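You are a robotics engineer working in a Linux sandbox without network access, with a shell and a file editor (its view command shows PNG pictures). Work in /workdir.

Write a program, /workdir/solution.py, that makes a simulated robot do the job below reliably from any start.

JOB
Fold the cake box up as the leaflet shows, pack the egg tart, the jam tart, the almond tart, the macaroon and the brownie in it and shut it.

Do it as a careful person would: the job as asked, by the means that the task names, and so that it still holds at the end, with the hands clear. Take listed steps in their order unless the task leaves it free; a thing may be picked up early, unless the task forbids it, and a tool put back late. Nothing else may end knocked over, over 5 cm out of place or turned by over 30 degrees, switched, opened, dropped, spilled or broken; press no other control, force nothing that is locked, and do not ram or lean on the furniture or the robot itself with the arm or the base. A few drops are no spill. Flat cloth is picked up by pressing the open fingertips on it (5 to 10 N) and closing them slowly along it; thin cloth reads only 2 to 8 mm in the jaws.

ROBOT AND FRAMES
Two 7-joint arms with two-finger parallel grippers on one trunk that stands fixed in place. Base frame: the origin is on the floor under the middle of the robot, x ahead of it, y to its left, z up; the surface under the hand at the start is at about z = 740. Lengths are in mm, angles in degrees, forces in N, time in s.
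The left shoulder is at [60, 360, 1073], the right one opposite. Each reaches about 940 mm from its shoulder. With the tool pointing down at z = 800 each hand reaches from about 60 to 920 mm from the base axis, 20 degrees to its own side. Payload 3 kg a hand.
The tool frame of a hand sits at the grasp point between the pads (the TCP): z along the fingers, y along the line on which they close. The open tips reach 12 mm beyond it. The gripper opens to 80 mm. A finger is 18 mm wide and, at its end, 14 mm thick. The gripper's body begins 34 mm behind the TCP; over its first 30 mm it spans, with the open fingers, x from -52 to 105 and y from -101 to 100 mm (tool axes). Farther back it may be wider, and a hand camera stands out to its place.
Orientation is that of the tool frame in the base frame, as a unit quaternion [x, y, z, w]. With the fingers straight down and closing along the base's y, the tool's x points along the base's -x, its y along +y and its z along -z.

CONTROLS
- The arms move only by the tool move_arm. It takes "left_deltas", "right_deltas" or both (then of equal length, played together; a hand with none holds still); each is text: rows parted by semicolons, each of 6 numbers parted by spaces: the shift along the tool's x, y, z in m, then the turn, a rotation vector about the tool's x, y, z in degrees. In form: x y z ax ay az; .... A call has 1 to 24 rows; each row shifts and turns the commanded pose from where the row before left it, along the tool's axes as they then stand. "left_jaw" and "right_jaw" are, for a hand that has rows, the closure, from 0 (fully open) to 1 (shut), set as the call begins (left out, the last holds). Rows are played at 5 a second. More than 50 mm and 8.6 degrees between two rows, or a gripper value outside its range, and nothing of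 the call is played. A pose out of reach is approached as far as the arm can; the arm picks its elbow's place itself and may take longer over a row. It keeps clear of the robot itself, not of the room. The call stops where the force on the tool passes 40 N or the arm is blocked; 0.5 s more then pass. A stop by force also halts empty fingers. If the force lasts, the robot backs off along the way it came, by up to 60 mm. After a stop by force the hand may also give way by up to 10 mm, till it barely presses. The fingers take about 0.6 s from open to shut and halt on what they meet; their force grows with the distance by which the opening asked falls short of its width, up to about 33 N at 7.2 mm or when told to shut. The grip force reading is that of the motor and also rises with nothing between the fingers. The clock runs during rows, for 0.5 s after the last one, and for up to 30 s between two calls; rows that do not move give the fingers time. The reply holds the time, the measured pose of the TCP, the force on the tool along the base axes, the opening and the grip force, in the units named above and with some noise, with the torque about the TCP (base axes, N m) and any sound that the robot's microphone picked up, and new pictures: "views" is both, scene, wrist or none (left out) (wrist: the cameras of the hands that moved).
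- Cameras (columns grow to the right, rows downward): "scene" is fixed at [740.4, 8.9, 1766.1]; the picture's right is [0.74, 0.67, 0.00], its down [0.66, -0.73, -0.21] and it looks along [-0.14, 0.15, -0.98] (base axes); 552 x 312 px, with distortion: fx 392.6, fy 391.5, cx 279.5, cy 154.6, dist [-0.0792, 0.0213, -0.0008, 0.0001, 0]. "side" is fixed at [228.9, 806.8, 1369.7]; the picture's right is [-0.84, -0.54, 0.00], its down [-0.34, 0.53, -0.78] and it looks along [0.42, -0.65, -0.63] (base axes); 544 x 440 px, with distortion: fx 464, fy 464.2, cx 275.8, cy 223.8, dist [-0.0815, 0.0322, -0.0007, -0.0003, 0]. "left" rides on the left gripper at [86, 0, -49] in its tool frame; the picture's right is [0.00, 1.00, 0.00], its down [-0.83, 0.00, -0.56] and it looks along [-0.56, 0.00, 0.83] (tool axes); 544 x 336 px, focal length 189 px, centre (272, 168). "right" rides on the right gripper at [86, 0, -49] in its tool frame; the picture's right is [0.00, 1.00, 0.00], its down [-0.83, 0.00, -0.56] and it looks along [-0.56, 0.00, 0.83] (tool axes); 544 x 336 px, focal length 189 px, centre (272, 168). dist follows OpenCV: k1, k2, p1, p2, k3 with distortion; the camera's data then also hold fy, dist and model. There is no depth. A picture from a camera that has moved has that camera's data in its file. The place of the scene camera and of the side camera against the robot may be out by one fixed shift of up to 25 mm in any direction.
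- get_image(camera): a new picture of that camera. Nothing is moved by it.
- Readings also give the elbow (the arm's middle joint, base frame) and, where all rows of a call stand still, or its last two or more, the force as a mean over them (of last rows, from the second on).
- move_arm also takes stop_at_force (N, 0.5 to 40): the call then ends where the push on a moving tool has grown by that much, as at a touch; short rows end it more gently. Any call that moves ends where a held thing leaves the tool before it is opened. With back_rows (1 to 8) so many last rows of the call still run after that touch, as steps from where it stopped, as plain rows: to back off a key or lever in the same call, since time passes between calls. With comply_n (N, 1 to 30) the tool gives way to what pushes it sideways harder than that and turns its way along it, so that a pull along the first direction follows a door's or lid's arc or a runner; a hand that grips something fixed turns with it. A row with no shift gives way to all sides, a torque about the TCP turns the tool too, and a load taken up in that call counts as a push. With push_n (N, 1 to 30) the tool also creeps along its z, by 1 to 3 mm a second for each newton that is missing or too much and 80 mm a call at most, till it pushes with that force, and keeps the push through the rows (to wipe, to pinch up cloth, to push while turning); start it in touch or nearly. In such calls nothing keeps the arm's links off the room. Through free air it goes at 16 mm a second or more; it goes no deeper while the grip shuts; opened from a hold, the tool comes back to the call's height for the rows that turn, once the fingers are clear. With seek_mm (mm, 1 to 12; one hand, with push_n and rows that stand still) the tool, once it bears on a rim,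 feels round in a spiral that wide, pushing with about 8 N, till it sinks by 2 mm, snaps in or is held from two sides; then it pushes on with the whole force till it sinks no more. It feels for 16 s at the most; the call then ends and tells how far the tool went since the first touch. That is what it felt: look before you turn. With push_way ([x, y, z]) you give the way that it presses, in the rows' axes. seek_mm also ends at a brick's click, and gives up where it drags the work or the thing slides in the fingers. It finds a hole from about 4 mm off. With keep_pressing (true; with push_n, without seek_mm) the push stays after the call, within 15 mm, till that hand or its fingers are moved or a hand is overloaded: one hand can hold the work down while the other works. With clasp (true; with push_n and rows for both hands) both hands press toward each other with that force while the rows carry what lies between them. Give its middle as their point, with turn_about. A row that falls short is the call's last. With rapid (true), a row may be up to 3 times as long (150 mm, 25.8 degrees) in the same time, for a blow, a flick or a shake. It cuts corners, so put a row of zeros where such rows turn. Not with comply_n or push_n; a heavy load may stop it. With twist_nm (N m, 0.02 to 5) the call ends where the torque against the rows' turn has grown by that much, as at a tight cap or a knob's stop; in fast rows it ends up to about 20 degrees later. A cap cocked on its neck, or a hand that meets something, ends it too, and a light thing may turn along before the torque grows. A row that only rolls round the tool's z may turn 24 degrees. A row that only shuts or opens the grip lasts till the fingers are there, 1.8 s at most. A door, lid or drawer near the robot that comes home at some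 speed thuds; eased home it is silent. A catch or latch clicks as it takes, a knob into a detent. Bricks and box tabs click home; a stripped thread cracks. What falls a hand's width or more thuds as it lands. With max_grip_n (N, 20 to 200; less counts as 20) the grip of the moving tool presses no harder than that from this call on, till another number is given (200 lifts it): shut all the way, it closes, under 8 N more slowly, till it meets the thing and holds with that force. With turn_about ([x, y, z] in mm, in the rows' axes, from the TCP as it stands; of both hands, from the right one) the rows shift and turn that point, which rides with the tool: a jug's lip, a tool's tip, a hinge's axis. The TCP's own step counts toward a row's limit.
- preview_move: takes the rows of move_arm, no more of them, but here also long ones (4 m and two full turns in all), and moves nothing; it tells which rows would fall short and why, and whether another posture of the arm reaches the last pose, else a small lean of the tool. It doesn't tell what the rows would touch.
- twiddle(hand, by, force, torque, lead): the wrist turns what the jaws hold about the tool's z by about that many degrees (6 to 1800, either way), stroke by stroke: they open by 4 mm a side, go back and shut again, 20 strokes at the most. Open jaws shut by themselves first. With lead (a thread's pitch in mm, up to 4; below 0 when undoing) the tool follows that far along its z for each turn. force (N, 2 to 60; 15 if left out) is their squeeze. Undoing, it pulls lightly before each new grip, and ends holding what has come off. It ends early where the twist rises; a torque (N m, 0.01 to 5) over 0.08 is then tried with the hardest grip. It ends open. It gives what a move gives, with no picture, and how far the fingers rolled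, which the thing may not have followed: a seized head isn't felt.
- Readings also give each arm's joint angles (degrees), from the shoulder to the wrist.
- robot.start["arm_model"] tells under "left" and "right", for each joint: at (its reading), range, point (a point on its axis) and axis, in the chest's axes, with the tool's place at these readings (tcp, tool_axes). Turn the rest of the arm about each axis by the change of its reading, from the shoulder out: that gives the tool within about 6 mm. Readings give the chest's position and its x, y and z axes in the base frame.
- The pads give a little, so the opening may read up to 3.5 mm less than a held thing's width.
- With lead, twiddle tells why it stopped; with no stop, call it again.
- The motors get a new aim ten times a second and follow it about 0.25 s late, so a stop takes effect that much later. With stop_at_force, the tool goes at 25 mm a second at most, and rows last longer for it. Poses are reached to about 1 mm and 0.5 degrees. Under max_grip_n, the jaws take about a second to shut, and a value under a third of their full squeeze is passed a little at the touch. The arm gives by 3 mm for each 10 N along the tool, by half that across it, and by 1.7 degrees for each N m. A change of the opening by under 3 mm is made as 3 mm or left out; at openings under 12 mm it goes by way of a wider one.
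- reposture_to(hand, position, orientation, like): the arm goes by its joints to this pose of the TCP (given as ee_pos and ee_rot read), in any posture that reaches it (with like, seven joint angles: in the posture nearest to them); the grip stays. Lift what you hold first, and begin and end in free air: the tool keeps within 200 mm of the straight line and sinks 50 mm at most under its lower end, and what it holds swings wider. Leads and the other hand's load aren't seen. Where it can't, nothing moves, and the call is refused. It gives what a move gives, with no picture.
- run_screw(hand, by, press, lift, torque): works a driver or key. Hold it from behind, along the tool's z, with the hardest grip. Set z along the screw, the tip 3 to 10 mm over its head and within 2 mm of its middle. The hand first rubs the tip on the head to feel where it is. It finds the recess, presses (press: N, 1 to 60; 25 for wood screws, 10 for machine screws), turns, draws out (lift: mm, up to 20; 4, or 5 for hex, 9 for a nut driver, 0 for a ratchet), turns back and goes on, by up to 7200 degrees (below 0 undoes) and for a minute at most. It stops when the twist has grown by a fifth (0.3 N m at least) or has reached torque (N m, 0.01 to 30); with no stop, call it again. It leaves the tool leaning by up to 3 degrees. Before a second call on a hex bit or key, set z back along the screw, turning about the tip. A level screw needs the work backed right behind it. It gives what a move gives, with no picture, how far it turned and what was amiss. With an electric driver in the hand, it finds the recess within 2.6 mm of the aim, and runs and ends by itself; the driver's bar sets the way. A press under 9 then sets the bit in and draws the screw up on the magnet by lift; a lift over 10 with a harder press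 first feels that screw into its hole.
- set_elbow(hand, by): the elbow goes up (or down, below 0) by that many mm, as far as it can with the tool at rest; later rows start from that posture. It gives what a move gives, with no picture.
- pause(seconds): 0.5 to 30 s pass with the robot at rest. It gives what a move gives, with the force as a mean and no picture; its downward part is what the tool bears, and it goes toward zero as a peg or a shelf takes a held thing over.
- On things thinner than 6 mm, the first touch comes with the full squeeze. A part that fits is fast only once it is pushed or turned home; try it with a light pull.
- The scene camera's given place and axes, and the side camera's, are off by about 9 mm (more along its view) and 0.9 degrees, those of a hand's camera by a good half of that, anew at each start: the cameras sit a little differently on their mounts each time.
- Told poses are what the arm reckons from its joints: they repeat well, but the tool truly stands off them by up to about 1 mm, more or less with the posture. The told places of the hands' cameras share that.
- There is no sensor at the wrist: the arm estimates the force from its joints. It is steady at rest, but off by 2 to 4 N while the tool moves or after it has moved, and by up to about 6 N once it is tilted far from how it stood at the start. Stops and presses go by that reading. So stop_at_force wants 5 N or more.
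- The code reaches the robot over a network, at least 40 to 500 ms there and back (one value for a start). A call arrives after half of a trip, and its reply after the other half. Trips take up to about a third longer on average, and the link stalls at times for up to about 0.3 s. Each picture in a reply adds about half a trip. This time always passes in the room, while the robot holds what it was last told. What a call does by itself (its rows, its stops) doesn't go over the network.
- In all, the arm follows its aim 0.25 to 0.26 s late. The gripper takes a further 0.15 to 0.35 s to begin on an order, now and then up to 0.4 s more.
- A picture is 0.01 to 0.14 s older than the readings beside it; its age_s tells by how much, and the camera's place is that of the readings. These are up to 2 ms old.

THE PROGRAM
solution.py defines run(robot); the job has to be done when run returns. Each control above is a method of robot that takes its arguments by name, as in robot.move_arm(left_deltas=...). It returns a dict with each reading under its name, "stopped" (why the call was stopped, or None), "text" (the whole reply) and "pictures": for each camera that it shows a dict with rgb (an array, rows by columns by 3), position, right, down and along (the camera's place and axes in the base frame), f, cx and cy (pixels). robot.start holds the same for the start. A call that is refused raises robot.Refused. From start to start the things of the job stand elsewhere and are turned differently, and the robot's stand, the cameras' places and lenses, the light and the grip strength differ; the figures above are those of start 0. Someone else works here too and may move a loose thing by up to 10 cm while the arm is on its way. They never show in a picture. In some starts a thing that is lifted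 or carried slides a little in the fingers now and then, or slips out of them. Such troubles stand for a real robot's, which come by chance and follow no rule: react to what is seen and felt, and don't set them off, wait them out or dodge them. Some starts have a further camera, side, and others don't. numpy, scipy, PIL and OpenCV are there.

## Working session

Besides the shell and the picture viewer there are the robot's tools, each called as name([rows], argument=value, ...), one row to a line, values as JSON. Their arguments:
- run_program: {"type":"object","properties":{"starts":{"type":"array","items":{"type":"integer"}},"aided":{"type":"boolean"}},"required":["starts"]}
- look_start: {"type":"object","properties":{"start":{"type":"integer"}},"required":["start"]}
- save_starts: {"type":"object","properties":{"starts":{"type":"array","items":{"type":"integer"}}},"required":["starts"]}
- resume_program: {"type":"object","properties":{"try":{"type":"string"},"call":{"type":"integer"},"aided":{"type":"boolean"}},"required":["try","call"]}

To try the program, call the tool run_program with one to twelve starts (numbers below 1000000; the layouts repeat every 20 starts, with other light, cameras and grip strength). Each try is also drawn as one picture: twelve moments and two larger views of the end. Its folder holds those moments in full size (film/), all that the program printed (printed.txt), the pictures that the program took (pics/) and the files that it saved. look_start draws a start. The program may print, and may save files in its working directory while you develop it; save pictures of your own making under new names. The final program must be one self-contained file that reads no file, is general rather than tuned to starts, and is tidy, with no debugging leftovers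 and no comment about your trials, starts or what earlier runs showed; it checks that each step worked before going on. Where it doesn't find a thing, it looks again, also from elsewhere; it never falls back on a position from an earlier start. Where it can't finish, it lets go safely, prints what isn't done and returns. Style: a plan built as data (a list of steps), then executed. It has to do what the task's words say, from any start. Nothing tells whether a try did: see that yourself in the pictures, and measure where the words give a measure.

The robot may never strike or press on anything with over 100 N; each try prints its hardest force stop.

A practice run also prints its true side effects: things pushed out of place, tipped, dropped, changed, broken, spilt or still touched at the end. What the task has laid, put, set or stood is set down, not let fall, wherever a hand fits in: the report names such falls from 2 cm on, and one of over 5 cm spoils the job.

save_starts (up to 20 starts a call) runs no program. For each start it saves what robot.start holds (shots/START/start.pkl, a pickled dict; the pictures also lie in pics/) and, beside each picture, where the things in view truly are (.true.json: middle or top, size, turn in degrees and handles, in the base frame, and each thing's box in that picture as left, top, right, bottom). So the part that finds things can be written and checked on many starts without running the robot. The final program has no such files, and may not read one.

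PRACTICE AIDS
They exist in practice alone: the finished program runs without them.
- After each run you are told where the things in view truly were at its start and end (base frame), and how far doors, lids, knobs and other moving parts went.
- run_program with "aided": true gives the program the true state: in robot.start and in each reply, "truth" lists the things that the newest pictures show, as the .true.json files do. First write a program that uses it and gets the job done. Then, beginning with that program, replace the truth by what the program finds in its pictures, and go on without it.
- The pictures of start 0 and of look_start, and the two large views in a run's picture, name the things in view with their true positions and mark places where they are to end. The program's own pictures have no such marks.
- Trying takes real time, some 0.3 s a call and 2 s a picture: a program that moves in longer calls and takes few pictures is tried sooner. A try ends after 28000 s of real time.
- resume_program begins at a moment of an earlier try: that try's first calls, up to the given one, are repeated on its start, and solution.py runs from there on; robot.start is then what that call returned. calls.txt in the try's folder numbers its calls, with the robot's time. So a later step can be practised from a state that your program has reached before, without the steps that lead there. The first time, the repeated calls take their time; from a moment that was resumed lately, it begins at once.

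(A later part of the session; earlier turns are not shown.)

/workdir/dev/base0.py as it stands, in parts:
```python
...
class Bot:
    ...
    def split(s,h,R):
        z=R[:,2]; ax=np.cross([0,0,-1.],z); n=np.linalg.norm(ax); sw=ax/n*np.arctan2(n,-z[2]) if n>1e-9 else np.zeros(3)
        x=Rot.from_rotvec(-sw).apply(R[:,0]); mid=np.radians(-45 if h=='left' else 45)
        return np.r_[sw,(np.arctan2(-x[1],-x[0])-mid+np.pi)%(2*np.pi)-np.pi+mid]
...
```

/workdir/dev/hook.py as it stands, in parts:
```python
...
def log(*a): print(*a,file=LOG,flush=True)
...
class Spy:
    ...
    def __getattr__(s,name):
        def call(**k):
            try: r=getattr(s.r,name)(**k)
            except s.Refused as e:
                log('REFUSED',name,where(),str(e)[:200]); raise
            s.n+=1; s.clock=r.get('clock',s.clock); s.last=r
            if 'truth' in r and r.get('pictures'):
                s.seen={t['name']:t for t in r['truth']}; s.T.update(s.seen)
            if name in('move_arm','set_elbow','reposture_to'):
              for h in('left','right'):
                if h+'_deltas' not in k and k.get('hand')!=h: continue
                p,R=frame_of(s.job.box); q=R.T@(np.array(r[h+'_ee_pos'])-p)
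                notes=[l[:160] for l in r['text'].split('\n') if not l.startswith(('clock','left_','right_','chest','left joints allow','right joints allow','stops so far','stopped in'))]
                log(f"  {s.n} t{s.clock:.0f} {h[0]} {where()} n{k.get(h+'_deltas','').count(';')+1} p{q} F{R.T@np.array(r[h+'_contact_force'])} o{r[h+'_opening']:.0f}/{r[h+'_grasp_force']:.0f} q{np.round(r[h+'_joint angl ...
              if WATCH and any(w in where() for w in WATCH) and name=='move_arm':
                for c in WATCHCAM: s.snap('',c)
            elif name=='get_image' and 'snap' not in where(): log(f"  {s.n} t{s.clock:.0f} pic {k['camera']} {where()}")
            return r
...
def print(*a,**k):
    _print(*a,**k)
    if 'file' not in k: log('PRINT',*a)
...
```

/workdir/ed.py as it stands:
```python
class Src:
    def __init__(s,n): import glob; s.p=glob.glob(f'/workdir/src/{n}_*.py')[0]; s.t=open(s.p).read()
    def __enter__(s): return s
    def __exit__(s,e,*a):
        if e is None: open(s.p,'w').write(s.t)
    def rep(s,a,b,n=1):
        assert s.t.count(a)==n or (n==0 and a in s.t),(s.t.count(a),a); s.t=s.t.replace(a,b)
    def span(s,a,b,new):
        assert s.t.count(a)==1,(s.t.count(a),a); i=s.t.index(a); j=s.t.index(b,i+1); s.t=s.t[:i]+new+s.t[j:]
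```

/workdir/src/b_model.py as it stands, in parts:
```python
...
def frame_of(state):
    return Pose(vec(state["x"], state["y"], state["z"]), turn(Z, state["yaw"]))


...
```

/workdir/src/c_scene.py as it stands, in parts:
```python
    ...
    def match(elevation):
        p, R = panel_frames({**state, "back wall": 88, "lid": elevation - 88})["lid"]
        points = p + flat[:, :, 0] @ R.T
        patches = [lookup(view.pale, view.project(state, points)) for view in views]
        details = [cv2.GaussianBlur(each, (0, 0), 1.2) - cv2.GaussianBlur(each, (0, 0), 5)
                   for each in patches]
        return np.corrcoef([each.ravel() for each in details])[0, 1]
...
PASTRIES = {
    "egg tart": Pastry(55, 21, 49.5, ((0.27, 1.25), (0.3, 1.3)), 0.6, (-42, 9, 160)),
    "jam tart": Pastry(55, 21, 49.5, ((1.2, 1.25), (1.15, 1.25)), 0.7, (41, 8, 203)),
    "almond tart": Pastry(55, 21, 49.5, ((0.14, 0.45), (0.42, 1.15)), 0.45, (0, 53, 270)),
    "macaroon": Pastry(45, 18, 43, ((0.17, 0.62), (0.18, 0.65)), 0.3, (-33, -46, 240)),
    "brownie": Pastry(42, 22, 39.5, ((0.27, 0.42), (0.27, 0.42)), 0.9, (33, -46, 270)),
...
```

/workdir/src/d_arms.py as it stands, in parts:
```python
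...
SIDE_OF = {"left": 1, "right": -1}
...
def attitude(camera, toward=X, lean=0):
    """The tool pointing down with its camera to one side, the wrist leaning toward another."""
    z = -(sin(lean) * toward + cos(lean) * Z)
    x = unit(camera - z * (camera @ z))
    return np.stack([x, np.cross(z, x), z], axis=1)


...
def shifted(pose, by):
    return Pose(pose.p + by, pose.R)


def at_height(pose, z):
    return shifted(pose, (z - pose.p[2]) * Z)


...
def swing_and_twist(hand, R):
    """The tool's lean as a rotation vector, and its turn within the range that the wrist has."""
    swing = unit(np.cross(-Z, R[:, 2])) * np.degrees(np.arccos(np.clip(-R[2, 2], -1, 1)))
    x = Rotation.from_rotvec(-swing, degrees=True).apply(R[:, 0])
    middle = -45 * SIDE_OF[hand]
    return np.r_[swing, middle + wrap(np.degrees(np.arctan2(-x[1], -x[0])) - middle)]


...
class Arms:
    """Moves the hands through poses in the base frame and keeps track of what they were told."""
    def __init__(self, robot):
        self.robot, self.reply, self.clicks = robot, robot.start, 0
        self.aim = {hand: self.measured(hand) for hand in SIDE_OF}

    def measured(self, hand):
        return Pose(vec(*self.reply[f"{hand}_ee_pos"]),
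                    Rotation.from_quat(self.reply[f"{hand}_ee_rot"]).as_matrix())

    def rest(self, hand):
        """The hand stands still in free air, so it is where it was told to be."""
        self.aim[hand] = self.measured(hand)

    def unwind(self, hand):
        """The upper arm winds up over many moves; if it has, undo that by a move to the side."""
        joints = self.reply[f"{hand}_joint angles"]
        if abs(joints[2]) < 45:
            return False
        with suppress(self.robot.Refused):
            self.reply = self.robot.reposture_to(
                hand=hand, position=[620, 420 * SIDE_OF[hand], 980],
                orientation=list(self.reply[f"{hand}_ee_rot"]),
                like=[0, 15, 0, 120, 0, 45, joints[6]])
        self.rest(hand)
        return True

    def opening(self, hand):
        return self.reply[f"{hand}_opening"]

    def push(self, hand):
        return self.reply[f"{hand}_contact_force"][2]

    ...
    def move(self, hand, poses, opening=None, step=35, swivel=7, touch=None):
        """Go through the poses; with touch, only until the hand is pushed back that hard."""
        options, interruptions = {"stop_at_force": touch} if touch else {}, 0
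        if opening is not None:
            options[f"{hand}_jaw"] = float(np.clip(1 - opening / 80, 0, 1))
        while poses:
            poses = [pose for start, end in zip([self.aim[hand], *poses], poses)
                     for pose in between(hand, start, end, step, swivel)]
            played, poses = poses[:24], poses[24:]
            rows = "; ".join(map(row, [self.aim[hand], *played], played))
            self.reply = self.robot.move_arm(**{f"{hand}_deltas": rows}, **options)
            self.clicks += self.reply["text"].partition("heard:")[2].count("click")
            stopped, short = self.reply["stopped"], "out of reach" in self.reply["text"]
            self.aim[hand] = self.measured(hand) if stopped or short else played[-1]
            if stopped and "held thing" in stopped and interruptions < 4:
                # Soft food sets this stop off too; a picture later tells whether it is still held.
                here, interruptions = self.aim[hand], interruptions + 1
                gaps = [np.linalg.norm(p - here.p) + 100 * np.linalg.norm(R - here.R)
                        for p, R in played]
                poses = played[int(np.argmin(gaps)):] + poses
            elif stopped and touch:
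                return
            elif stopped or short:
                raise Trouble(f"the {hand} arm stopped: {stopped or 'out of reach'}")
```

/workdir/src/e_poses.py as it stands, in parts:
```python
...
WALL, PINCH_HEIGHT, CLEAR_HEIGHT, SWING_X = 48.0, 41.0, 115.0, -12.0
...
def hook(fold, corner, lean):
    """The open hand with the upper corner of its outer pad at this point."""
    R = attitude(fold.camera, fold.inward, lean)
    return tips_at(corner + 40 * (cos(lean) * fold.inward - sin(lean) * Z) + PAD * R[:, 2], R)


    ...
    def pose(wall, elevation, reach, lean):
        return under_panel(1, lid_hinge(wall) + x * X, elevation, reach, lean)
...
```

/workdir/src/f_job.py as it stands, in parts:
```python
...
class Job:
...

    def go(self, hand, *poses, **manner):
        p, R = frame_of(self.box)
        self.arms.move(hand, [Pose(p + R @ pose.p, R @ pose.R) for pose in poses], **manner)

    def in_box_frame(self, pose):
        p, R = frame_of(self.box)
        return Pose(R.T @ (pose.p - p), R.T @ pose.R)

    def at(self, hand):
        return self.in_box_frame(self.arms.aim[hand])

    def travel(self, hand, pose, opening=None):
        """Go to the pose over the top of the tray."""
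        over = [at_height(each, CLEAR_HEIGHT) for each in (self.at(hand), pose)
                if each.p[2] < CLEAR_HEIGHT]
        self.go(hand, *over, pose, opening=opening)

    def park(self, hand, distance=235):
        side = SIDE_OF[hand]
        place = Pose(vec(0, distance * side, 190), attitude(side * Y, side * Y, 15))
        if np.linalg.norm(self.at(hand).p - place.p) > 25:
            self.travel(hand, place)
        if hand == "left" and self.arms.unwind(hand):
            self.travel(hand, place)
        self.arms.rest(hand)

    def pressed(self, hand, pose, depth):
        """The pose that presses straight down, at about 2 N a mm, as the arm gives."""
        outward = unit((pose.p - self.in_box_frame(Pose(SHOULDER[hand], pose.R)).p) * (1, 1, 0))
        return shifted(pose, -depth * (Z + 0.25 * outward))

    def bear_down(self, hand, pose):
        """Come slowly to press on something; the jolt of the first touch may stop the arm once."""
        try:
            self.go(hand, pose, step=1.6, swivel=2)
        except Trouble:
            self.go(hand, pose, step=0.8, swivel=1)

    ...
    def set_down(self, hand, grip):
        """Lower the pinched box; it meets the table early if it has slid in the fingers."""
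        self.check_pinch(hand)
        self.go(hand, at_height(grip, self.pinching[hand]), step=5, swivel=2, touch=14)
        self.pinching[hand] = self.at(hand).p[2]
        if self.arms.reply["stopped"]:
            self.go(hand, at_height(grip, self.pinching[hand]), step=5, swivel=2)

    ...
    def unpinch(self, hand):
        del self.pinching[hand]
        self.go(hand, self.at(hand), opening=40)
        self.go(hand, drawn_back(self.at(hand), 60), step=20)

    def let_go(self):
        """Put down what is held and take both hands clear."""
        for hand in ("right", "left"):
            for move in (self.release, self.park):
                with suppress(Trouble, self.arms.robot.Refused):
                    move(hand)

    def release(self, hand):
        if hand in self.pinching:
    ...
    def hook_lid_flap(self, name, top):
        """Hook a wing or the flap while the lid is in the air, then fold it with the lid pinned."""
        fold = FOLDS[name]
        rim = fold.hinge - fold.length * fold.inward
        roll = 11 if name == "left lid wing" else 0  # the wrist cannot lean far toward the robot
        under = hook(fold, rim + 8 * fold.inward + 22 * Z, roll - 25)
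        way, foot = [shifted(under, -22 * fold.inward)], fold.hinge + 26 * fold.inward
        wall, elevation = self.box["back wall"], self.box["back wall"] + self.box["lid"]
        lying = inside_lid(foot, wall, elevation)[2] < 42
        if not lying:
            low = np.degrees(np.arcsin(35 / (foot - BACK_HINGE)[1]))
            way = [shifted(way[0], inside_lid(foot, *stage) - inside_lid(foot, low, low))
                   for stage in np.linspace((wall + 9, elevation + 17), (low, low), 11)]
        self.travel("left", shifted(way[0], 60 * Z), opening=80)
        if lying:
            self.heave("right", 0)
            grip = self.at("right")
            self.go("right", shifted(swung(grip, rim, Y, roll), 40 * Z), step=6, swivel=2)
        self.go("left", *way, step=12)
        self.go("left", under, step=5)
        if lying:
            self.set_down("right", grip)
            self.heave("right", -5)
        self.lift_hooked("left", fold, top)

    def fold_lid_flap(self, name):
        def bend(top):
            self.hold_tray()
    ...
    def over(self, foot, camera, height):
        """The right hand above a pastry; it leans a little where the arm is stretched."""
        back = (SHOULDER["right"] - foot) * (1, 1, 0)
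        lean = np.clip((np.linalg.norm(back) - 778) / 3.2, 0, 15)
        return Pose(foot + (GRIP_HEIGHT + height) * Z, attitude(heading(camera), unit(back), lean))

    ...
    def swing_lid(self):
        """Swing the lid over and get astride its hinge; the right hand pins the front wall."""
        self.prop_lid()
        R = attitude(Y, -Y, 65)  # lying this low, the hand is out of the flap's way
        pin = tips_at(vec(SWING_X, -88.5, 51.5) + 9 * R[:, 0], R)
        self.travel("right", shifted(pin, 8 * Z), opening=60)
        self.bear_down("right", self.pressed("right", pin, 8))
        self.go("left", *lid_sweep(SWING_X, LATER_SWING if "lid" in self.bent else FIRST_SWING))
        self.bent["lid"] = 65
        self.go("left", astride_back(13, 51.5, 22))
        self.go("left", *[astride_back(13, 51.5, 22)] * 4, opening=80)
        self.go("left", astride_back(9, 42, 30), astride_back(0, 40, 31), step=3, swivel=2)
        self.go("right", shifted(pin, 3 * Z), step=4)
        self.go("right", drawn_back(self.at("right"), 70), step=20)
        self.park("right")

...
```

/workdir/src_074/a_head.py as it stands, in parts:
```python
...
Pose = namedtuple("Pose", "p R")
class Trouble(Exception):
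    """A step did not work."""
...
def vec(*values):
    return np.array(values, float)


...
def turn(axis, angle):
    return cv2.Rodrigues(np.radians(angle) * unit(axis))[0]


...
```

```bash
cd /workdir && python3 - <<'E'
from ed import Src
with Src('d') as s:
    s.span('''    def unwind(self, hand):''','''    def opening(self, hand):''','''    def reposture(self, hand, pose=None):
        """Go by the joints to a posture with the elbow on top, at the pose or out to the side."""
        p, R = pose or Pose(vec(620, 420 * SIDE_OF[hand], 980), self.aim[hand].R)
        like = [0, 15, 0, 120, 0, 45, SIDE_OF[hand] * swing_and_twist(hand, R)[3]]
        with suppress(self.robot.Refused):
            self.reply = self.robot.reposture_to(
                hand=hand, position=p.tolist(), like=list(map(float, like)),
                orientation=Rotation.from_matrix(R).as_quat().tolist())
        self.rest(hand)

    def wound_up(self, hand):
        """The upper arm winds up over many moves."""
        return abs(self.reply[f"{hand}_joint angles"][2]) >= 45

''')
    s.rep('''        self.aim = {hand: self.measured(hand) for hand in SIDE_OF}
''','''        self.aim = {hand: self.measured(hand) for hand in SIDE_OF}
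        self.fell_short = dict.fromkeys(SIDE_OF, False)
''')
    s.rep('''            self.aim[hand] = self.measured(hand) if stopped or short else played[-1]
''','''            self.aim[hand] = self.measured(hand) if stopped or short else played[-1]
            self.fell_short[hand] = short and not stopped
''')
with Src('f') as s:
    s.rep('''    def go(self, hand, *poses, **manner):
        p, R = frame_of(self.box)
        self.arms.move(hand, [Pose(p + R @ pose.p, R @ pose.R) for pose in poses], **manner)

''','''    def go(self, hand, *poses, **manner):
        self.arms.move(hand, [self.in_base_frame(pose) for pose in poses], **manner)

    def in_base_frame(self, pose):
        p, R = frame_of(self.box)
        return Pose(p + R @ pose.p, R @ pose.R)

''')
    s.rep('''        if hand == "left" and self.arms.unwind(hand):
            self.travel(hand, place)
''','''        if hand == "left" and self.arms.wound_up(hand):
            self.arms.reposture(hand)
            self.travel(hand, place)
''')
    s.rep('''            for move in (self.release, self.park):
                with suppress(Trouble, self.arms.robot.Refused):
                    move(hand)

''','''            for move in (self.release, self.park, self.unjam):
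                with suppress(Trouble, self.arms.robot.Refused):
                    move(hand)

    def unjam(self, hand):
        """With a joint at its end the hand rises only bit by bit; up there it has room to turn."""
        if not self.arms.fell_short[hand]:
            return
        for _ in range(25):
            if self.at(hand).p[2] > 170:
                self.arms.reposture(hand)
                return self.park(hand)
            try:
                self.go(hand, at_height(self.at(hand), 190), step=45)
            except Trouble:
                if not self.arms.fell_short[hand]:
                    raise

''')
    s.rep('''        self.travel("left", shifted(way[0], 60 * Z), opening=80)
        if lying:
''','''        if roll:
            # The wrist passes through straight here; a rolled forearm would flip over.
            above = Pose(at_height(way[0], 165).p, attitude(fold.camera))
            self.travel("left", above)
            self.arms.reposture("left", self.in_base_frame(above))
        self.travel("left", shifted(way[0], 60 * Z), opening=80)
        if lying:
''')
    s.rep('''        self.set_down("right", grip)
        self.unpinch("right")

''','''        self.set_down("right", grip)
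        if self.pinching["right"] > PINCH_HEIGHT + 5:
            raise Trouble("the tray slid in the fingers")
        self.unpinch("right")

''')
    s.rep('''        self.bear_down("right", self.pressed("right", pin, 8))
''','''        self.bear_down("right", self.pressed("right", pin, 8))
        if self.arms.push("right") < 9:
            raise Trouble("the front wall is not under the fingers")
''')
h=open('dev/hook.py').read()
h=h.replace("""                s.seen={t['name']:t for t in r['truth']}; s.T.update(s.seen)
""","""                s.seen={t['name']:t for t in r['truth']}
                for n_,t_ in s.seen.items():
                    if (n_ in PASTRIES or 'board' in n_) and n_ in s.T and (t_['centre']!=s.T[n_]['centre']): log('MOVED',n_,s.T[n_]['centre'],t_['centre'])
                s.T.update(s.seen)
""")
open('dev/hook.py','w').write(h)
E
cat > dev/nojam.py <<'E'
_rp=Arms.reposture; _tr=Job.travel; _n=[0]
def rp(s,hand,pose=None):
    if pose is not None and _n[0]==0: _n[0]=1; return
    _rp(s,hand,pose)
def tr(s,hand,pose,opening=None):
    if _n[0]==0 and abs(pose.p[2]-165)<1e-6 and pose.p[1]>230: return
    _tr(s,hand,pose,opening)
Arms.reposture=rp; Job.travel=tr
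E
./build from=075_start103:15 last=16 exp=nojam; grep -n "yaw\|lean" tmp/none 2>/dev/null; grep -B3 -A3 "bear_down.*swing_lid" runs/067_start*/log.txt runs/066_start*/log.txt | grep -B3 -A3 "F\[ *[0-9.-]* *[0-9.-]* *[24]\.[0-9]* *\] o60" | cut -c1-170 | head -40
```

```text
resume 075_start103 call 354
--
runs/067_start11/log.txt-  567 t1066 r unpinch:849<prop_lid:1434<swing_lid:1438 n3 p[-87.4 -34.5  98. ] F[-1.7 -0.9  0.5] o40/0 q[ 28  39  21 103 -13  35 -35] 
runs/067_start11/log.txt-  568 t1071 r travel:788<swing_lid:1441<shut:1475 n24 p[-23.8 -87.  113.2] F[-0.1 -1.5  0.9] o60/0 q[ -9  51  52 110  63  15  26] 
runs/067_start11/log.txt-  569 t1074 r travel:788<swing_lid:1441<shut:1475 n6 p[-12.4 -96.5  71.3] F[-2.4 -2.   2.6] o60/0 q[-12  60  52 106  71  21  36] 
runs/067_start11/log.txt:  570 t1077 r bear_down:805<swing_lid:1442<shut:1475 n11 p[-11.7 -97.7  63.5] F[-2.  -3.8 22.6] o60/0 q[-12  62  51 105  71  21  35] 
runs/067_start11/log.txt-  571 t1082 l swing_lid:1443<shut:1475 n24 p[-12.5 152.  180. ] F[-0.   3.9  1.5] o0/18 q[-130  -72   99  120  109  136   32] 
runs/067_start11/log.txt-  572 t1088 l swing_lid:1443<shut:1475 n24 p[-11.4   3.2 108.8] F[0.8 3.  1.3] o0/18 q[-101  -78   99  126  116  108   46] 
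runs/067_start11/log.txt-  573 t1089 r swing_lid:1445<shut:1475 n3 p[-11.4 -97.2  65.6] F[-2.5 -1.6  2.4] o60/0 q[-11  61  51 105  71  21  36] 
--
runs/067_start12/log.txt-  505 t840 r unpinch:849<prop_lid:1434<swing_lid:1438 n3 p[-87.  -33.1  98.8] F[ 0.5 -0.6  0. ] o40/0 q[ 28  30  23 120 -13  26 -32] 
runs/067_start12/log.txt-  506 t846 r travel:788<swing_lid:1441<shut:1475 n24 p[-24.1 -85.7 113.9] F[ 1.6 -1.6  0.2] o60/0 q[-21  54  66 124  70   5  14] 
runs/067_start12/log.txt-  507 t848 r travel:788<swing_lid:1441<shut:1475 n6 p[-12.5 -95.2  71.6] F[ 1.7 -2.5  2.5] o60/0 q[-23  64  62 120  77  12  24] 
runs/067_start12/log.txt:  508 t850 r bear_down:805<swing_lid:1442<shut:1475 n11 p[-12.5 -97.   63.8] F[ 2.1 -2.5 26.2] o60/0 q[-24  65  62 119  77  12  22] 
runs/067_start12/log.txt-  509 t856 l swing_lid:1443<shut:1475 n24 p[-11.9 152.2 179.1] F[-0.8  2.   0.9] o0/20 q[-121  -52  100  138   93  121   22] 
runs/067_start12/log.txt-  510 t862 l swing_lid:1443<shut:1475 n24 p[-11.7   2.9 108.7] F[-1.6  0.6  2. ] o0/20 q[-89 -58 102 140 108  91  40] 
--
runs/067_start13/log.txt-  576 t1070 r unpinch:849<prop_lid:1434<swing_lid:1438 n3 p[-87.  -32.5 101.2] F[0.7 2.3 0. ] o40/0 q[  0  36  48 123 -40  31 -16] 
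runs/067_start13/log.txt-  577 t1075 r travel:788<swing_lid:1441<shut:1475 n24 p[-22.9 -86.2 115.2] F[ 2.6 -0.1 -0.3] o60/0 q[-34  64  68 134  19  -1  52] 
runs/067_start13/log.txt-  578 t1077 r travel:788<swing_lid:1441<shut:1475 n6 p[-12.4 -95.   73. ] F[ 2.   0.  -1.3] o60/0 q[-37  77  67 130  27   1  59] 
runs/067_start13/log.txt:  579 t1080 r bear_down:805<swing_lid:1442<shut:1475 n11 p[-13.3 -97.4  58.7] F[ 2.2 -0.9  2.5] o60/0 q[-37  79  66 129  26   1  57] 
runs/067_start13/log.txt-  580 t1085 l swing_lid:1443<shut:1475 n24 p[-11.4 142.5 172.5] F[ 1.  -1.3 -1.3] o0/25 q[  92  -49 -104  146   35   40   50] 
runs/067_start13/log.txt-  581 t1091 l swing_lid:1443<shut:1475 n24 p[-11.2  53.   95.3] F[-1.  -1.1 -1.8] o0/25 q[ 123  -42 -113  146   37   14   59] 
runs/067_start13/log.txt-  582 t1093 l swing_lid:1443<shut:1475 n6 p[-10.8   2.6 108.8] F[-0.2 -0.3 -0.6] o0/25 q[ 131  -40 -112  144   39    9   64] 
--
runs/067_start13/log.txt-  616 t1165 r unpinch:849<prop_lid:1434<swing_lid:1438 n3 p[-86.7 -33.3  99.8] F[ 0.9  1.7 -0.1] o40/0 q[ -7  45  57 120 -52  38 -10] 
runs/067_start13/log.txt-  617 t1170 r travel:788<swing_lid:1441<shut:1475 n24 p[-23.  -86.  115.3] F[ 3.2  1.9 -0.3] o60/0 q[-33  66  66 134  -2  -1  69] 
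runs/067_start13/log.txt-  618 t1172 r travel:788<swing_lid:1441<shut:1475 n6 p[-13.  -95.5  72.7] F[ 3.   1.9 -0.9] o60/0 q[-37  80  66 130   7   0  75] 
runs/067_start13/log.txt:  619 t1175 r bear_down:805<swing_lid:1442<shut:1475 n11 p[-13.6 -98.4  57.8] F[ 3.6 -0.5  4.2] o60/0 q[-37  82  64 129   6   0  74] 
runs/067_start13/log.txt-  620 t1180 l swing_lid:1443<shut:1475 n24 p[-11.3 141.4 172.7] F[ 0.5 -1.2 -0.5] o0/0 q[  90  -53 -104  146   28   39   55] 
runs/067_start13/log.txt-  621 t1184 l swing_lid:1443<shut:1475 n24 p[-10.6 119.3  82.1] F[ 0.3 -0.  -0.5] o0/0 q[ 107  -51 -115  145   26   23   53] STOP stopped in row 
runs/067_start13/log.txt-PRINT Could not shut the lid: the left arm stopped: stopped in row 16 (left hand): the force on the tool passed its limit at 46 N (the readings a
--
runs/067_start13/log.txt-  647 t1243 r unpinch:849<prop_lid:1434<swing_lid:1438 n3 p[-86.1 -33.2 100.2] F[ 1.2  0.4 -0.9] o40/0 q[-12  52  63 119 -62  44  -5] 
runs/067_start13/log.txt-  648 t1248 r travel:788<swing_lid:1441<shut:1475 n24 p[-22.5 -86.8 114.6] F[ 2.5  2.6 -0.4] o60/0 q[-35  68  64 132 -21   0  84] 
runs/067_start13/log.txt-  649 t1250 r travel:788<swing_lid:1441<shut:1475 n6 p[-11.8 -95.6  72.5] F[ 2.8  1.9 -0.9] o60/0 q[-39  83  63 129 -15   1  92] 
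runs/067_start13/log.txt:  650 t1253 r bear_down:805<swing_lid:1442<shut:1475 n11 p[-12.3 -98.   57.7] F[ 4.2 -0.3  2. ] o60/0 q[-39  85  62 128 -15   1  90] 
runs/067_start13/log.txt-  651 t1259 l swing_lid:1443<shut:1475 n24 p[-12.1 141.9 173. ] F[-0.5 -1.5 -1.5] o0/0 q[  89  -55 -103  146   25   38   58] 
runs/067_start13/log.txt-  652 t1263 l swing_lid:1443<shut:1475 n24 p[ -9.8 117.6  82.2] F[ 1.8 -1.   0.2] o0/0 q[ 106  -54 -115  146   21   22   57] STOP stopped in row 
runs/067_start13/log.txt-PRINT Could not shut the lid: the left arm stopped: stopped in row 16 (left hand): the force on the tool passed its limit at 47 N (the readings a
```

resume_program(try="075_start103", call=354, aided=true)

```text
start 103: the program ran to its end; ended at 836 s after 124 calls; force stops 0; side effects: tart box left side is still touched; picture: runs/076_start103/film.png
truly, at the start (base frame, mm): cake box middle [626.0, 154.0, 741.0], turned 6.0 degrees; egg tart middle [515.0, -88.0, 761.0], turned -90.0 degrees; cake box inside top [626.0, 156.0, 743.0], turned 6.0 degrees; jam tart middle [515.0, -172.0, 761.0], turned -86.0 degrees; almond tart middle [600.0, -88.0, 761.0], turned -82.0 degrees; macaroon middle [600.0, -172.0, 762.0], turned -78.0 degrees; brownie middle [685.0, -130.0, 761.0], turned -74.0 degrees; brown pastry board middle [600.0, -130.0, 745.0], turned -90.0 degrees; blue saucer middle [720.0, -350.0, 758.0], turned -90.0 degrees; cake box left back ear middle [504.0, 257.0, 741.0], turned to 0.0 degrees (shut 90.0, open 0.0); cake box back wall middle [614.0, 269.0, 741.0], turned to -0.0 degrees (shut 90.0, open 0.0); cake box inner wall middle [644.0, -15.0, 741.0], turned to 0.0 degrees (shut 90.0, open 0.0); cake box left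 side middle [516.0, 142.0, 741.0], turned to 0.0 degrees (shut 90.0, open 0.0); glass holder middle [840.0, -347.0, 775.0], turned -90.0 degrees; cake box wall top middle [641.0, 12.0, 741.0], turned to -0.0 degrees (shut 90.0, open 0.0); white serving board middle [815.0, -350.0, 745.0], turned -90.0 degrees
truly, at the end (base frame, mm): cake box middle [566.0, 114.0, 742.0], turned 0.0 degrees; egg tart middle [515.0, -87.0, 761.0], turned -92.0 degrees; cake box inside top [566.0, 116.0, 743.0], turned 0.0 degrees; jam tart middle [515.0, -172.0, 761.0], turned -86.0 degrees; almond tart middle [600.0, -88.0, 761.0], turned -82.0 degrees; macaroon middle [600.0, -172.0, 762.0], turned -78.0 degrees; brownie middle [685.0, -130.0, 761.0], turned -74.0 degrees; cake box left side middle [480.0, 114.0, 766.0], turned to 90.3 degrees (shut 90.0, open 0.0); cake box left front ear middle [509.0, 26.0, 765.0], turned to 89.6 degrees (shut 90.0, open 0.0); cake box inner wall middle [566.0, 29.0, 767.0], turned to 97.1 degrees (shut 90.0, open 0.0); cake box wall top middle [566.0, 26.0, 790.0], turned to 81.9 degrees (shut 90.0, open 0.0); cake box front wall middle [566.0, 22.0, 766.0], turned to 89.5 degrees (shut 90.0, open 0.0); cake box left back ear middle [507.0, 203.0, 765.0], turned to 88.9 degrees (shut 90.0, open 0.0); cake box right front ear middle [624.0, 26.0, 766.0], turned to 89.6 degrees (shut 90.0, open 0.0); cake box right lid wing middle [648.0, 344.0, 760.0], turned to 89.4 degrees (shut 90.0, open 0.0); cake box lid flap middle [566.0, 434.0, 760.0], turned to 67.4 degrees (shut 90.0, open 0.0)
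truly, parts that move: cake box left back ear turns from 90 (shut) to 0 (open) degrees: 0 at the start, -13.3 to 170.9 on the way, 88.9 at the end; cake box back wall turns from 90 (shut) to 0 (open) degrees: -0 at the start, -0.3 to 83.6 on the way, 0.3 at the end; cake box inner wall turns from 90 (shut) to 0 (open) degrees: 0 at the start, 0 to 106.5 on the way, 97.1 at the end; cake box left side turns from 90 (shut) to 0 (open) degrees: 0 at the start, 0 to 144.3 on the way, 90.3 at the end; cake box wall top turns from 90 (shut) to 0 (open) degrees: -0 at the start, -0 to 97.5 on the way, 81.9 at the end; cake box front wall turns from 90 (shut) to 0 (open) degrees: -0 at the start, -0 to 90.8 on the way, 89.5 at the end; cake box left front ear turns from 90 (shut) to 0 (open) degrees: -0 at the start, -13.1 to 159.2 on the way, 89.6 at the end; cake box right front ear turns from 90 (shut) to 0 (open) degrees: -0 at the start, -10.3 to 155.2 on the way, 89.6 at the end
Could not fold the left lid wing: the left arm stopped: out of reach
done, calls 478
```

```bash
cd /workdir; grep -v "drive_over" runs/076_start103/log.txt | sed 's/travel:[0-9]*<//; s/  */ /g; s/\[ /[/g; s/hand out of reach.*joint/J/' | cut -c1-190 | head -70
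```

```text
STEP 15 call 354 t0 fold the left lid wing
 355 t674 l tr:1733<hook_lid_flap:1367 n14 p[-95.4 240.3 85.4] F[0.2 1. 1.1] o80/0 q[-8 10 -3 157 -61 -4 -38] 
 356 t675 r heave:877<hook_lid_flap:1369<bend:1383 n1 p[-89.6 -25.1 39.2] F[0.9 -0.8 -2. ] o3/42 q[18 40 26 122 -3 10 -51] 
 357 t677 r hook_lid_flap:1371<bend:1383<fold_lid_flap:1388 n6 p[-82.1 -25.3 73.4] F[-0.6 -0.3 -1.3] o3/42 q[8 40 35 117 2 26 -55] 
 358 t679 l hook_lid_flap:1372<bend:1383<fold_lid_flap:1388 n5 p[-95.4 240.4 26.7] F[-0.8 0.6 5.5] o80/0 q[-14 25 3 140 -120 -1 21] 
 359 t680 l hook_lid_flap:1373<bend:1383<fold_lid_flap:1388 n5 p[-72.6 241. 25.9] F[-0.4 -0.2 1.5] o80/0 q[-6 27 -5 138 -111 -5 13] 
 360 t682 r set_down:883<hook_lid_flap:1375<bend:1383 n7 p[-88.7 -25.5 41.2] F[0.2 0.2 1.7] o3/42 q[17 40 27 122 -3 9 -51] 
 361 t683 r heave:877<hook_lid_flap:1376<bend:1383 n1 p[-88.5 -25.2 38.5] F[0.5 -1.2 7.4] o3/42 q[17 40 26 122 -4 9 -51] 
 362 t684 l lift_hooked:1074<hook_lid_flap:1377<bend:1383 n2 p[-72.1 240.6 24.1] F[-1.6 4.5 1.2] o80/0 q[26 34 -36 135 -104 -20 15] 
 363 t687 l bear_down:854<lift_hooked:1076<hook_lid_flap:1377 n12 p[-70. 241. 13.7] F[5.3 3.1 20.2] o79/0 q[28 44 -37 120 -128 -32 44] 
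PRINT Could not fold the left lid wing: the left arm stopped: out of reach
 368 t692 r heave:877<release:924<let_go:905 n1 p[-89.3 -25.3 39.6] F[-0.2 0.5 -2.7] o3/42 q[18 40 26 122 -4 9 -50] 
 369 t694 r unpinch:897<release:926<let_go:905 n1 p[-89.1 -25.6 40.7] F[1.7 1. -0.4] o40/0 q[17 40 27 122 -3 9 -51] 
 370 t695 r unpinch:898<release:926<let_go:905 n3 p[-89.5 -46.3 96.6] F[-0.7 0.8 -1.1] o40/0 q[10 31 33 127 -1 14 -53] 
 371 t697 r tr:1733<park:840 n8 p[-0.2 -234.7 189.2] F[0.6 1.3 -0.3] o40/0 q[-16 15 38 128 9 35 -77] 
 372 t699 l release:934<let_go:905 n1 p[-66.8 240.9 17.2] F[1.2 0.6 0.6] o80/0 q[10 40 -13 112 -162 -29 76] left J 5 at its end (1 is at the shoulder); short by 0.0 mm and 3.0 degrees)
 373 t700 l tr:1733<park:840 n6 p[-71.7 240.5 63. ] F[0.2 -0. -0.1] o80/0 q[13 34 -16 115 -164 -33 77] left J 5, 6 at its end (1 is at the shoulder); short by 12.0 mm and 1.0 degrees)
 374 t701 l unjam:916<let_go:905 n3 p[-72.8 240.2 71.3] F[0.7 1.5 -0.5] o80/0 q[14 33 -17 116 -164 -33 78] left J 5, 6 at its end (1 is at the shoulder); short by 33.0 mm and 1.0 degrees)
 375 t702 l unjam:916<let_go:905 n3 p[-74.2 240.4 80.4] F[-0.2 0.8 -0.5] o80/0 q[14 31 -17 117 -164 -33 78] left J 5, 6 at its end (1 is at the shoulder); short by 31.0 mm and 1.0 degrees)
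 376 t703 l unjam:916<let_go:905 n3 p[-75.4 240.8 85.4] F[0.3 1.1 1.2] o80/0 q[14 30 -17 118 -164 -33 78] left J 5, 6 at its end (1 is at the shoulder); short by 31.0 mm and 0.0 degrees)
 377 t704 l unjam:916<let_go:905 n3 p[-77.2 240. 95.5] F[-0.3 0.4 0.8] o80/0 q[15 28 -18 119 -164 -33 78] left J 5, 6 at its end (1 is at the shoulder); short by 25.0 mm and 1.0 degrees)
 378 t704 l unjam:916<let_go:905 n3 p[-78.7 241.1 103.5] F[0.6 0.3 0.9] o80/0 q[16 27 -19 120 -165 -33 78] left J 5, 6 at its end (1 is at the shoulder); short by 23.0 mm and 1.0 degrees)
 379 t705 l unjam:916<let_go:905 n2 p[-80.1 240.8 112.7] F[0.4 1.4 1.2] o80/0 q[16 25 -20 121 -165 -32 78] left J 5, 6 at its end (1 is at the shoulder); short by 34.0 mm and 1.0 degrees)
 380 t706 l unjam:916<let_go:905 n2 p[-81.5 240.7 120.4] F[0.6 1.9 0.1] o80/0 q[18 23 -21 122 -165 -33 78] left J 5, 6 at its end (1 is at the shoulder); short by 31.0 mm and 1.0 degrees)
 381 t707 l unjam:916<let_go:905 n2 p[-82.6 240.6 125.2] F[-0.2 1. 0.7] o80/0 q[18 22 -21 123 -165 -32 78] left J 5, 6 at its end (1 is at the shoulder); short by 30.0 mm and 0.0 degrees)
 382 t708 l unjam:916<let_go:905 n2 p[-82.8 240.8 128.9] F[0.1 0.7 0.5] o80/0 q[19 22 -22 123 -165 -33 78] left J 5, 6 at its end (1 is at the shoulder); short by 28.0 mm and 0.0 degrees)
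 383 t708 l unjam:916<let_go:905 n2 p[-83.1 240.6 133. ] F[-0.3 1.6 0.3] o80/0 q[20 21 -23 123 -165 -33 78] left J 5, 6 at its end (1 is at the shoulder); short by 26.0 mm and 0.0 degrees)
 384 t709 l unjam:916<let_go:905 n2 p[-84.9 240.9 141. ] F[-2. 1.2 1.5] o80/0 q[21 20 -24 124 -165 -33 78] left J 5, 6 at its end (1 is at the shoulder); short by 21.0 mm and 1.0 degrees)
 385 t710 l unjam:916<let_go:905 n2 p[-85.4 241.2 144.4] F[-0.1 0.7 -0.1] o80/0 q[22 19 -25 125 -165 -33 78] left J 5, 6 at its end (1 is at the shoulder); short by 21.0 mm and 0.0 degrees)
 386 t711 l unjam:916<let_go:905 n2 p[-86.2 240.9 147.2] F[1.3 0.6 0.7] o80/0 q[23 18 -26 125 -165 -33 78] left J 5, 6 at its end (1 is at the shoulder); short by 20.0 mm and 0.0 degrees)
 387 t712 l unjam:916<let_go:905 n1 p[-86.9 241.4 151.5] F[-0.7 0.6 1.3] o80/0 q[23 18 -26 125 -165 -33 78] left J 5, 6 at its end (1 is at the shoulder); short by 39.0 mm and 0.0 degrees)
 388 t712 l unjam:916<let_go:905 n1 p[-87.4 241. 155.9] F[0.1 1. 1.5] o80/0 q[25 17 -28 126 -165 -33 78] left J 5, 6 at its end (1 is at the shoulder); short by 35.0 mm and 0.0 degrees)
 389 t713 l unjam:916<let_go:905 n1 p[-87.5 240.8 159.1] F[-0.7 1. 0.8] o80/0 q[26 16 -29 126 -165 -33 78] left J 5, 6 at its end (1 is at the shoulder); short by 31.0 mm and 0.0 degrees)
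 390 t714 l unjam:916<let_go:905 n1 p[-88.7 241.2 162.8] F[-0.1 0.6 1.1] o80/0 q[26 16 -30 126 -164 -33 77] left J 5, 6 at its end (1 is at the shoulder); short by 27.0 mm and 0.0 degrees)
 391 t715 l unjam:916<let_go:905 n1 p[-88.9 241.3 166.2] F[-0.5 0.1 1.2] o80/0 q[28 15 -31 127 -165 -33 78] left J 5, 6 at its end (1 is at the shoulder); short by 24.0 mm and 0.0 degrees)
 392 t716 l unjam:916<let_go:905 n1 p[-89.9 240.6 169.1] F[0.2 1.1 0.4] o80/0 q[29 15 -32 127 -165 -33 78] left J 5, 6 at its end (1 is at the shoulder); short by 20.0 mm and 0.0 degrees)
 393 t717 l unjam:916<let_go:905 n1 p[-90.2 241.7 173.3] F[-0.5 1.9 2.5] o80/0 q[31 14 -35 127 -165 -33 78] left J 5, 6 at its end (1 is at the shoulder); short by 17.0 mm and 0.0 degrees)
 394 t722 l reposture:585<rp:1730<unjam:913 n1 p[63.2 306.4 239.7] F[0.1 1.1 1.8] o80/0 q[1 5 -8 129 3 37 -97] 
 395 t723 l tr:1733<park:840 n4 p[0.3 234.7 189.9] F[0.7 1.1 -0.6] o80/0 q[2 4 -3 136 23 41 -108] 
 396 t726 l tr:1733<picture:940 n13 p[-45.3 214.7 165.3] F[1.6 0.3 1.5] o80/0 q[8 1 -4 146 0 33 6] 
 397 t726 pic left picture:942<look:952<look_at:973
 398 t728 l tr:1733<picture:940 n3 p[55.1 215.6 165.3] F[0.2 0.2 0.9] o80/0 q[7 15 -4 126 2 40 3] 
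 399 t728 pic left picture:942<look:952<look_at:973
LOOK est [565.7, 111.9] -0.3 BW=4 FW=89 IW=98 LB=90 LF=90 LW=23 LS=90 LID=1 RB=90 RF=90 RW=89 RS=90 WT=82 agree 0.86 cpu 0.7
 tru [565.0, 112.0, 741.0] -1.0 tilt0 BW=6 LB=89 LW=23 LID=-1 FL=1 RB=89 RW=89 WT=82
 400 t732 l tr:1733<park:840 n14 p[0.2 235.3 188.7] F[0.9 1.3 -1.6] o80/0 q[-10 6 8 135 22 42 -109] 
 401 t734 r tr:1733<pinch:862 n8 p[-86.6 -40.2 83.4] F[1.1 -0.5 0.2] o54/0 q[13 33 30 125 -2 13 -51] 
 402 t736 r pinch:863<hold_tray:1325<bend:1381 n4 p[-86.3 -24.6 41.5] F[-0.7 0.4 1.8] o54/0 q[18 40 26 121 -4 10 -50] 
 403 t738 r pinch:865<hold_tray:1325<bend:1381 n4 p[-86.2 -24.7 41.6] F[-0.7 0.3 1.8] o3/42 q[18 40 26 121 -4 10 -49] 
 404 t738 r heave:877<hold_tray:1326<bend:1381 n1 p[-85.9 -24.4 41.5] F[-3. -2.5 11.7] o3/42 q[18 40 26 121 -4 10 -49] 
 405 t740 l tr:1733<hook_lid_flap:1365 n3 p[-96.7 239.6 165.4] F[1. 0.4 1.2] o80/0 q[-8 -6 9 154 2 31 -90] 
 406 t741 l reposture:585<rp:1730<hook_lid_flap:1366 n1 p[-95.8 239.9 164.9] F[1.6 -0.2 1.6] o80/0 q[0 -6 1 154 0 32 -89] 
 407 t742 l tr:1733<hook_lid_flap:1367 n3 p[-96.5 239.9 86.4] F[0.2 2. 0.3] o80/0 q[3 9 -2 161 -3 -4 -87] 
 408 t743 r heave:877<hook_lid_flap:1369<bend:1383 n1 p[-86.7 -24.8 41.4] F[0.7 -0.1 1.4] o3/42 q[18 40 26 121 -4 10 -49] 
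 409 t745 r hook_lid_flap:1371<bend:1383<fold_lid_flap:1388 n6 p[-79.4 -24.2 74.5] F[0.6 -0.4 -1.7] o3/42 q[8 40 35 116 2 26 -53] 
 410 t746 l hook_lid_flap:1372<bend:1383<fold_lid_flap:1388 n5 p[-96.5 239.7 27.5] F[-1.2 0.1 5.1] o80/0 q[3 23 -3 158 -3 -15 -86] 
 411 t748 l hook_lid_flap:1373<bend:1383<fold_lid_flap:1388 n5 p[-74. 240. 26.6] F[-2.3 1.3 1.3] o80/0 q[3 24 -2 154 -4 -12 -86] 
 412 t750 r set_down:883<hook_lid_flap:1375<bend:1383 n7 p[-86.8 -24.7 41.5] F[0.1 0.8 1.6] o3/42 q[17 40 27 121 -4 10 -50] 
 413 t751 r heave:877<hook_lid_flap:1376<bend:1383 n1 p[-86.3 -24.4 41.4] F[-1.7 -1.8 11.1] o3/42 q[17 40 27 121 -4 10 -50] 
 414 t752 l lift_hooked:1074<hook_lid_flap:1377<bend:1383 n2 p[-73.4 239.9 24.5] F[-0.4 1.9 1.3] o80/0 q[1 23 -1 152 -4 -6 -86] 
 415 t755 l bear_down:854<lift_hooked:1076<hook_lid_flap:1377 n12 p[-72.1 239.9 13.8] F[-0.8 0.6 21.4] o80/0 q[-1 24 1 148 -4 6 -86] 
 442 t790 l tr:1733<picture:940 n15 p[-44.5 214.8 164.7] F[-1.3 1. 0.8] o66/0 q[3 2 1 144 -1 34 5] 
 443 t790 pic left picture:942<look:952<look_at:973
 444 t792 l tr:1733<picture:940 n3 p[55.4 214.9 164.4] F[0.9 1.7 2. ] o66/0 q[3 16 1 124 0 40 3] 
 445 t792 pic left picture:942<look:952<look_at:973
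LOOK est [568.0, 113.8] 0.3 BW=-1 FW=89 IW=98 LB=89 LF=90 LW=91 LS=90 LID=1 RB=90 RF=90 RW=89 RS=90 WT=82 agree 0.86 cpu 0.8
 tru [567.0, 115.0, 741.0] 0.0 tilt0 FW=90 IW=97 LB=89 LF=90 LS=90 RF=90 RW=89 WT=82
STEP 16 call 445 t792 fold the lid flap
 446 t794 l tr:1733<hook_lid_flap:1367 n5 p[19.3 327.4 93.5] F[1.3 -0.5 0.2] o80/0 q[-20 24 6 125 33 43 -41] 
 447 t795 r heave:877<hook_lid_flap:1369<bend:1383 n1 p[-89.6 -24.8 41.3] F[1.4 1.8 -1. ] o3/42 q[18 40 26 121 -4 10 -49] 
```

```bash
cd /workdir && sed -i 's/        for _ in range(25):/        for _ in range(40):/' src/f_job.py && cat > tmp/sing.py <<'E'
import re,sys,glob,numpy as np,collections
LO=np.array([-164,-99,-164,6,-164,-33,-209]);HI=np.array([164,99,164,174,164,179,119])
S=collections.defaultdict(dict); L=collections.defaultdict(dict)
for r in sys.argv[1:]:
  for d in sorted(glob.glob(f'runs/{r}_start*')):
    st=None; nm=d.split('start')[1]
    for l in open(d+'/log.txt'):
        if l.startswith('STEP'): st=int(l.split()[1])
        m=re.match(r'\s+(\d+) t\d+ ([lr]) (\S+) .* o(\d+)/\S+ q\[([^]]*)\]',l)
        if not m: continue
        q=np.array(m[5].split(),int); f=[w.split(':')[0] for w in m[3].split('<') if not w.startswith('travel')][0]
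        if q[5]<6 and abs(q[4])>45:
            k=(st,m[2],f); old=S[k].get(nm)
            if old is None or abs(q[4])>abs(old[0]): S[k][nm]=(int(q[4]),int(q[5]))
        g=np.minimum(q-LO,HI-q)
        if g.min()<10: k=(st,m[2],f,int(g.argmin())+1); L[k][nm]=min(L[k].get(nm,99),int(g.min()))
print('near flip'); [print(' ',k,v) for k,v in sorted(S.items()) if k[0]!=15]
print('near limit'); [print(' ',k,v) for k,v in sorted(L.items()) if k[0]!=15]
E
python3 tmp/sing.py 075 074
```

```text
near flip
  (1, 'r', 'bear_down') {'19': (-46, 4)}
  (1, 'r', 'fold_left_side') {'19': (-46, 4)}
  (2, 'l', 'drive_over') {'108': (-105, -4), '15': (-49, -7)}
  (10, 'r', 'raise_front') {'101': (82, 3), '102': (99, -2), '105': (81, 4)}
  (11, 'l', 'slide') {'102': (54, 4)}
  (11, 'l', 'unpinch') {'102': (54, 5)}
  (23, 'r', 'swing_lid') {'100': (54, 5)}
near limit
  (0, 'l', 'picture', 7) {'100': 4, '103': 4, '104': 1, '106': 1, '14': 1, '18': 9, '19': 4}
  (1, 'l', 'park', 4) {'106': 6}
  (1, 'l', 'picture', 4) {'106': 9}
  (2, 'l', 'drive_over', 6) {'102': 5}
  (2, 'l', 'park', 4) {'106': 6}
  (2, 'l', 'picture', 4) {'103': 7, '108': 7, '14': 9, '17': 7, '19': 7}
  (14, 'l', 'drive_over', 6) {'102': 9}
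```

```bash
cd /workdir && q() { awk -v a="STEP $2 " -v h=" $3 " 'index($0,"STEP ")==1{p=(index($0,a)==1)} p&&index($0,h)&&/q\[/' runs/$1/log.txt | sed -E 's/^ *([0-9]+) t[0-9]+ [lr] (travel:[0-9]+<)?([a-z_]+).*q\[(.*)\].*/\1 \3 [\4]/; s/  +/ /g' ; }; q 075_start108 2 l | awk 'NR<9||NR%3==0' | head -34 | paste - - ; echo; q 075_start102 2 l | awk 'NR<9||NR%3==0'| paste - -; echo; q 075_start102 10 r | paste - -; echo; q 075_start101 10 r | paste - -;  q 075_start104 0 l | paste - -
```

```text
64 park [ -5 9 4 129 19 47 -122]	70 picture [ -8 -19 14 167 8 32 -1]
72 fold_right_side [ -1 31 21 110 -2 68 -69]	74 fold_right_side [ 1 39 20 108 -4 61 -69]
75 fold_right_side [ 0 36 20 114 -3 58 -68]	80 lift_hooked [ 4 31 17 128 -10 32 -62]
81 bear_down [ 9 31 12 133 -16 19 -56]	82 drive_over [ 12 30 8 135 -19 14 -53]
83 drive_over [ 16 29 5 137 -22 10 -50]	86 drive_over [ 27 28 -7 141 -27 1 -42]
89 drive_over [ 44 30 -23 144 -27 -9 -37]	92 drive_over [ 49 31 -26 146 -26 -12 -37]
95 drive_over [ 51 32 -28 146 -25 -14 -36]	98 drive_over [ 44 30 -22 144 -27 -8 -37]
101 drive_over [ 12 15 10 142 -18 16 -52]	106 park [ 11 -19 -13 163 19 36 -105]
111 park [ -4 -19 3 163 27 39 -111]	121 fold_right_side [-13 44 34 108 -16 62 -60]
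128 bear_down [ -6 33 24 132 -34 22 -43]	131 drive_over [ 3 30 14 136 -46 12 -31]
134 drive_over [ 18 28 -2 137 -63 3 -12]	137 drive_over [ 40 32 -26 134 -88 -8 19]
140 drive_over [ 37 31 -21 132 -102 -6 33]	143 drive_over [ 36 30 -21 132 -103 -4 34]
146 drive_over [ 17 28 -1 138 -58 3 -16]	149 picture [ 3 -6 34 153 6 32 33]

64 park [ -17 -2 -1 144 19 47 -130]	70 picture [-30 -16 14 164 7 31 -23]
72 fold_right_side [-17 21 25 127 -6 62 -78]	74 fold_right_side [-16 31 23 126 -11 55 -75]
75 fold_right_side [-17 28 24 131 -10 52 -75]	80 lift_hooked [-15 24 20 144 -17 25 -70]
81 bear_down [ -8 24 12 148 -26 11 -62]	82 drive_over [ -6 23 9 150 -29 8 -60]
83 drive_over [ -1 23 3 151 -33 2 -56]	86 drive_over [ 19 24 -16 155 -35 -10 -51]
89 drive_over [ 36 27 -30 158 -31 -22 -50]	92 drive_over [ 39 29 -32 160 -28 -25 -51]
95 drive_over [ 41 30 -33 161 -26 -28 -52]	98 drive_over [ 36 27 -30 159 -30 -22 -50]
101 drive_over [-16 6 22 158 -20 9 -65]	

253 raise_front [-14 36 60 132 78 5 40]	254 raise_front [-13 49 59 126 89 -1 26]
255 raise_front [ -5 56 54 116 99 -2 15]	258 raise_front [ 0 55 60 112 88 -4 32]
259 raise_front [ 31 46 28 104 60 8 78]	260 raise_front [ 34 47 24 103 58 8 81]
261 raise_front [ 37 48 21 102 55 9 84]	262 raise_front [ 14 44 43 111 70 5 61]
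263 raise_front [ 3 34 47 122 74 10 56]	264 park [ 1 20 40 126 3 27 -36]
265 park [ -2 20 41 124 -3 31 -51]	

231 raise_front [ -4 32 48 127 74 12 46]	232 raise_front [ -5 44 49 123 80 7 39]
233 raise_front [ 0 53 48 115 82 3 36]	236 raise_front [ 7 50 49 109 78 5 47]
237 raise_front [33 48 24 99 56 12 82]	238 raise_front [36 49 20 97 53 13 86]
239 raise_front [38 50 18 96 51 14 88]	240 raise_front [ 18 44 36 106 64 10 68]
241 raise_front [ 8 34 40 118 69 14 62]	242 park [ 4 24 36 119 2 30 -36]
243 park [ 2 24 38 117 -4 34 -51]	
3 picture [ 8 7 4 125 -1 47 -54]	5 picture [ 19 12 1 119 -1 50 44]
7 picture [ 66 28 -49 107 26 57 118]	9 park [ 28 10 -26 131 28 37 -72]
10 park [ 26 9 -24 132 30 37 -89]	
```

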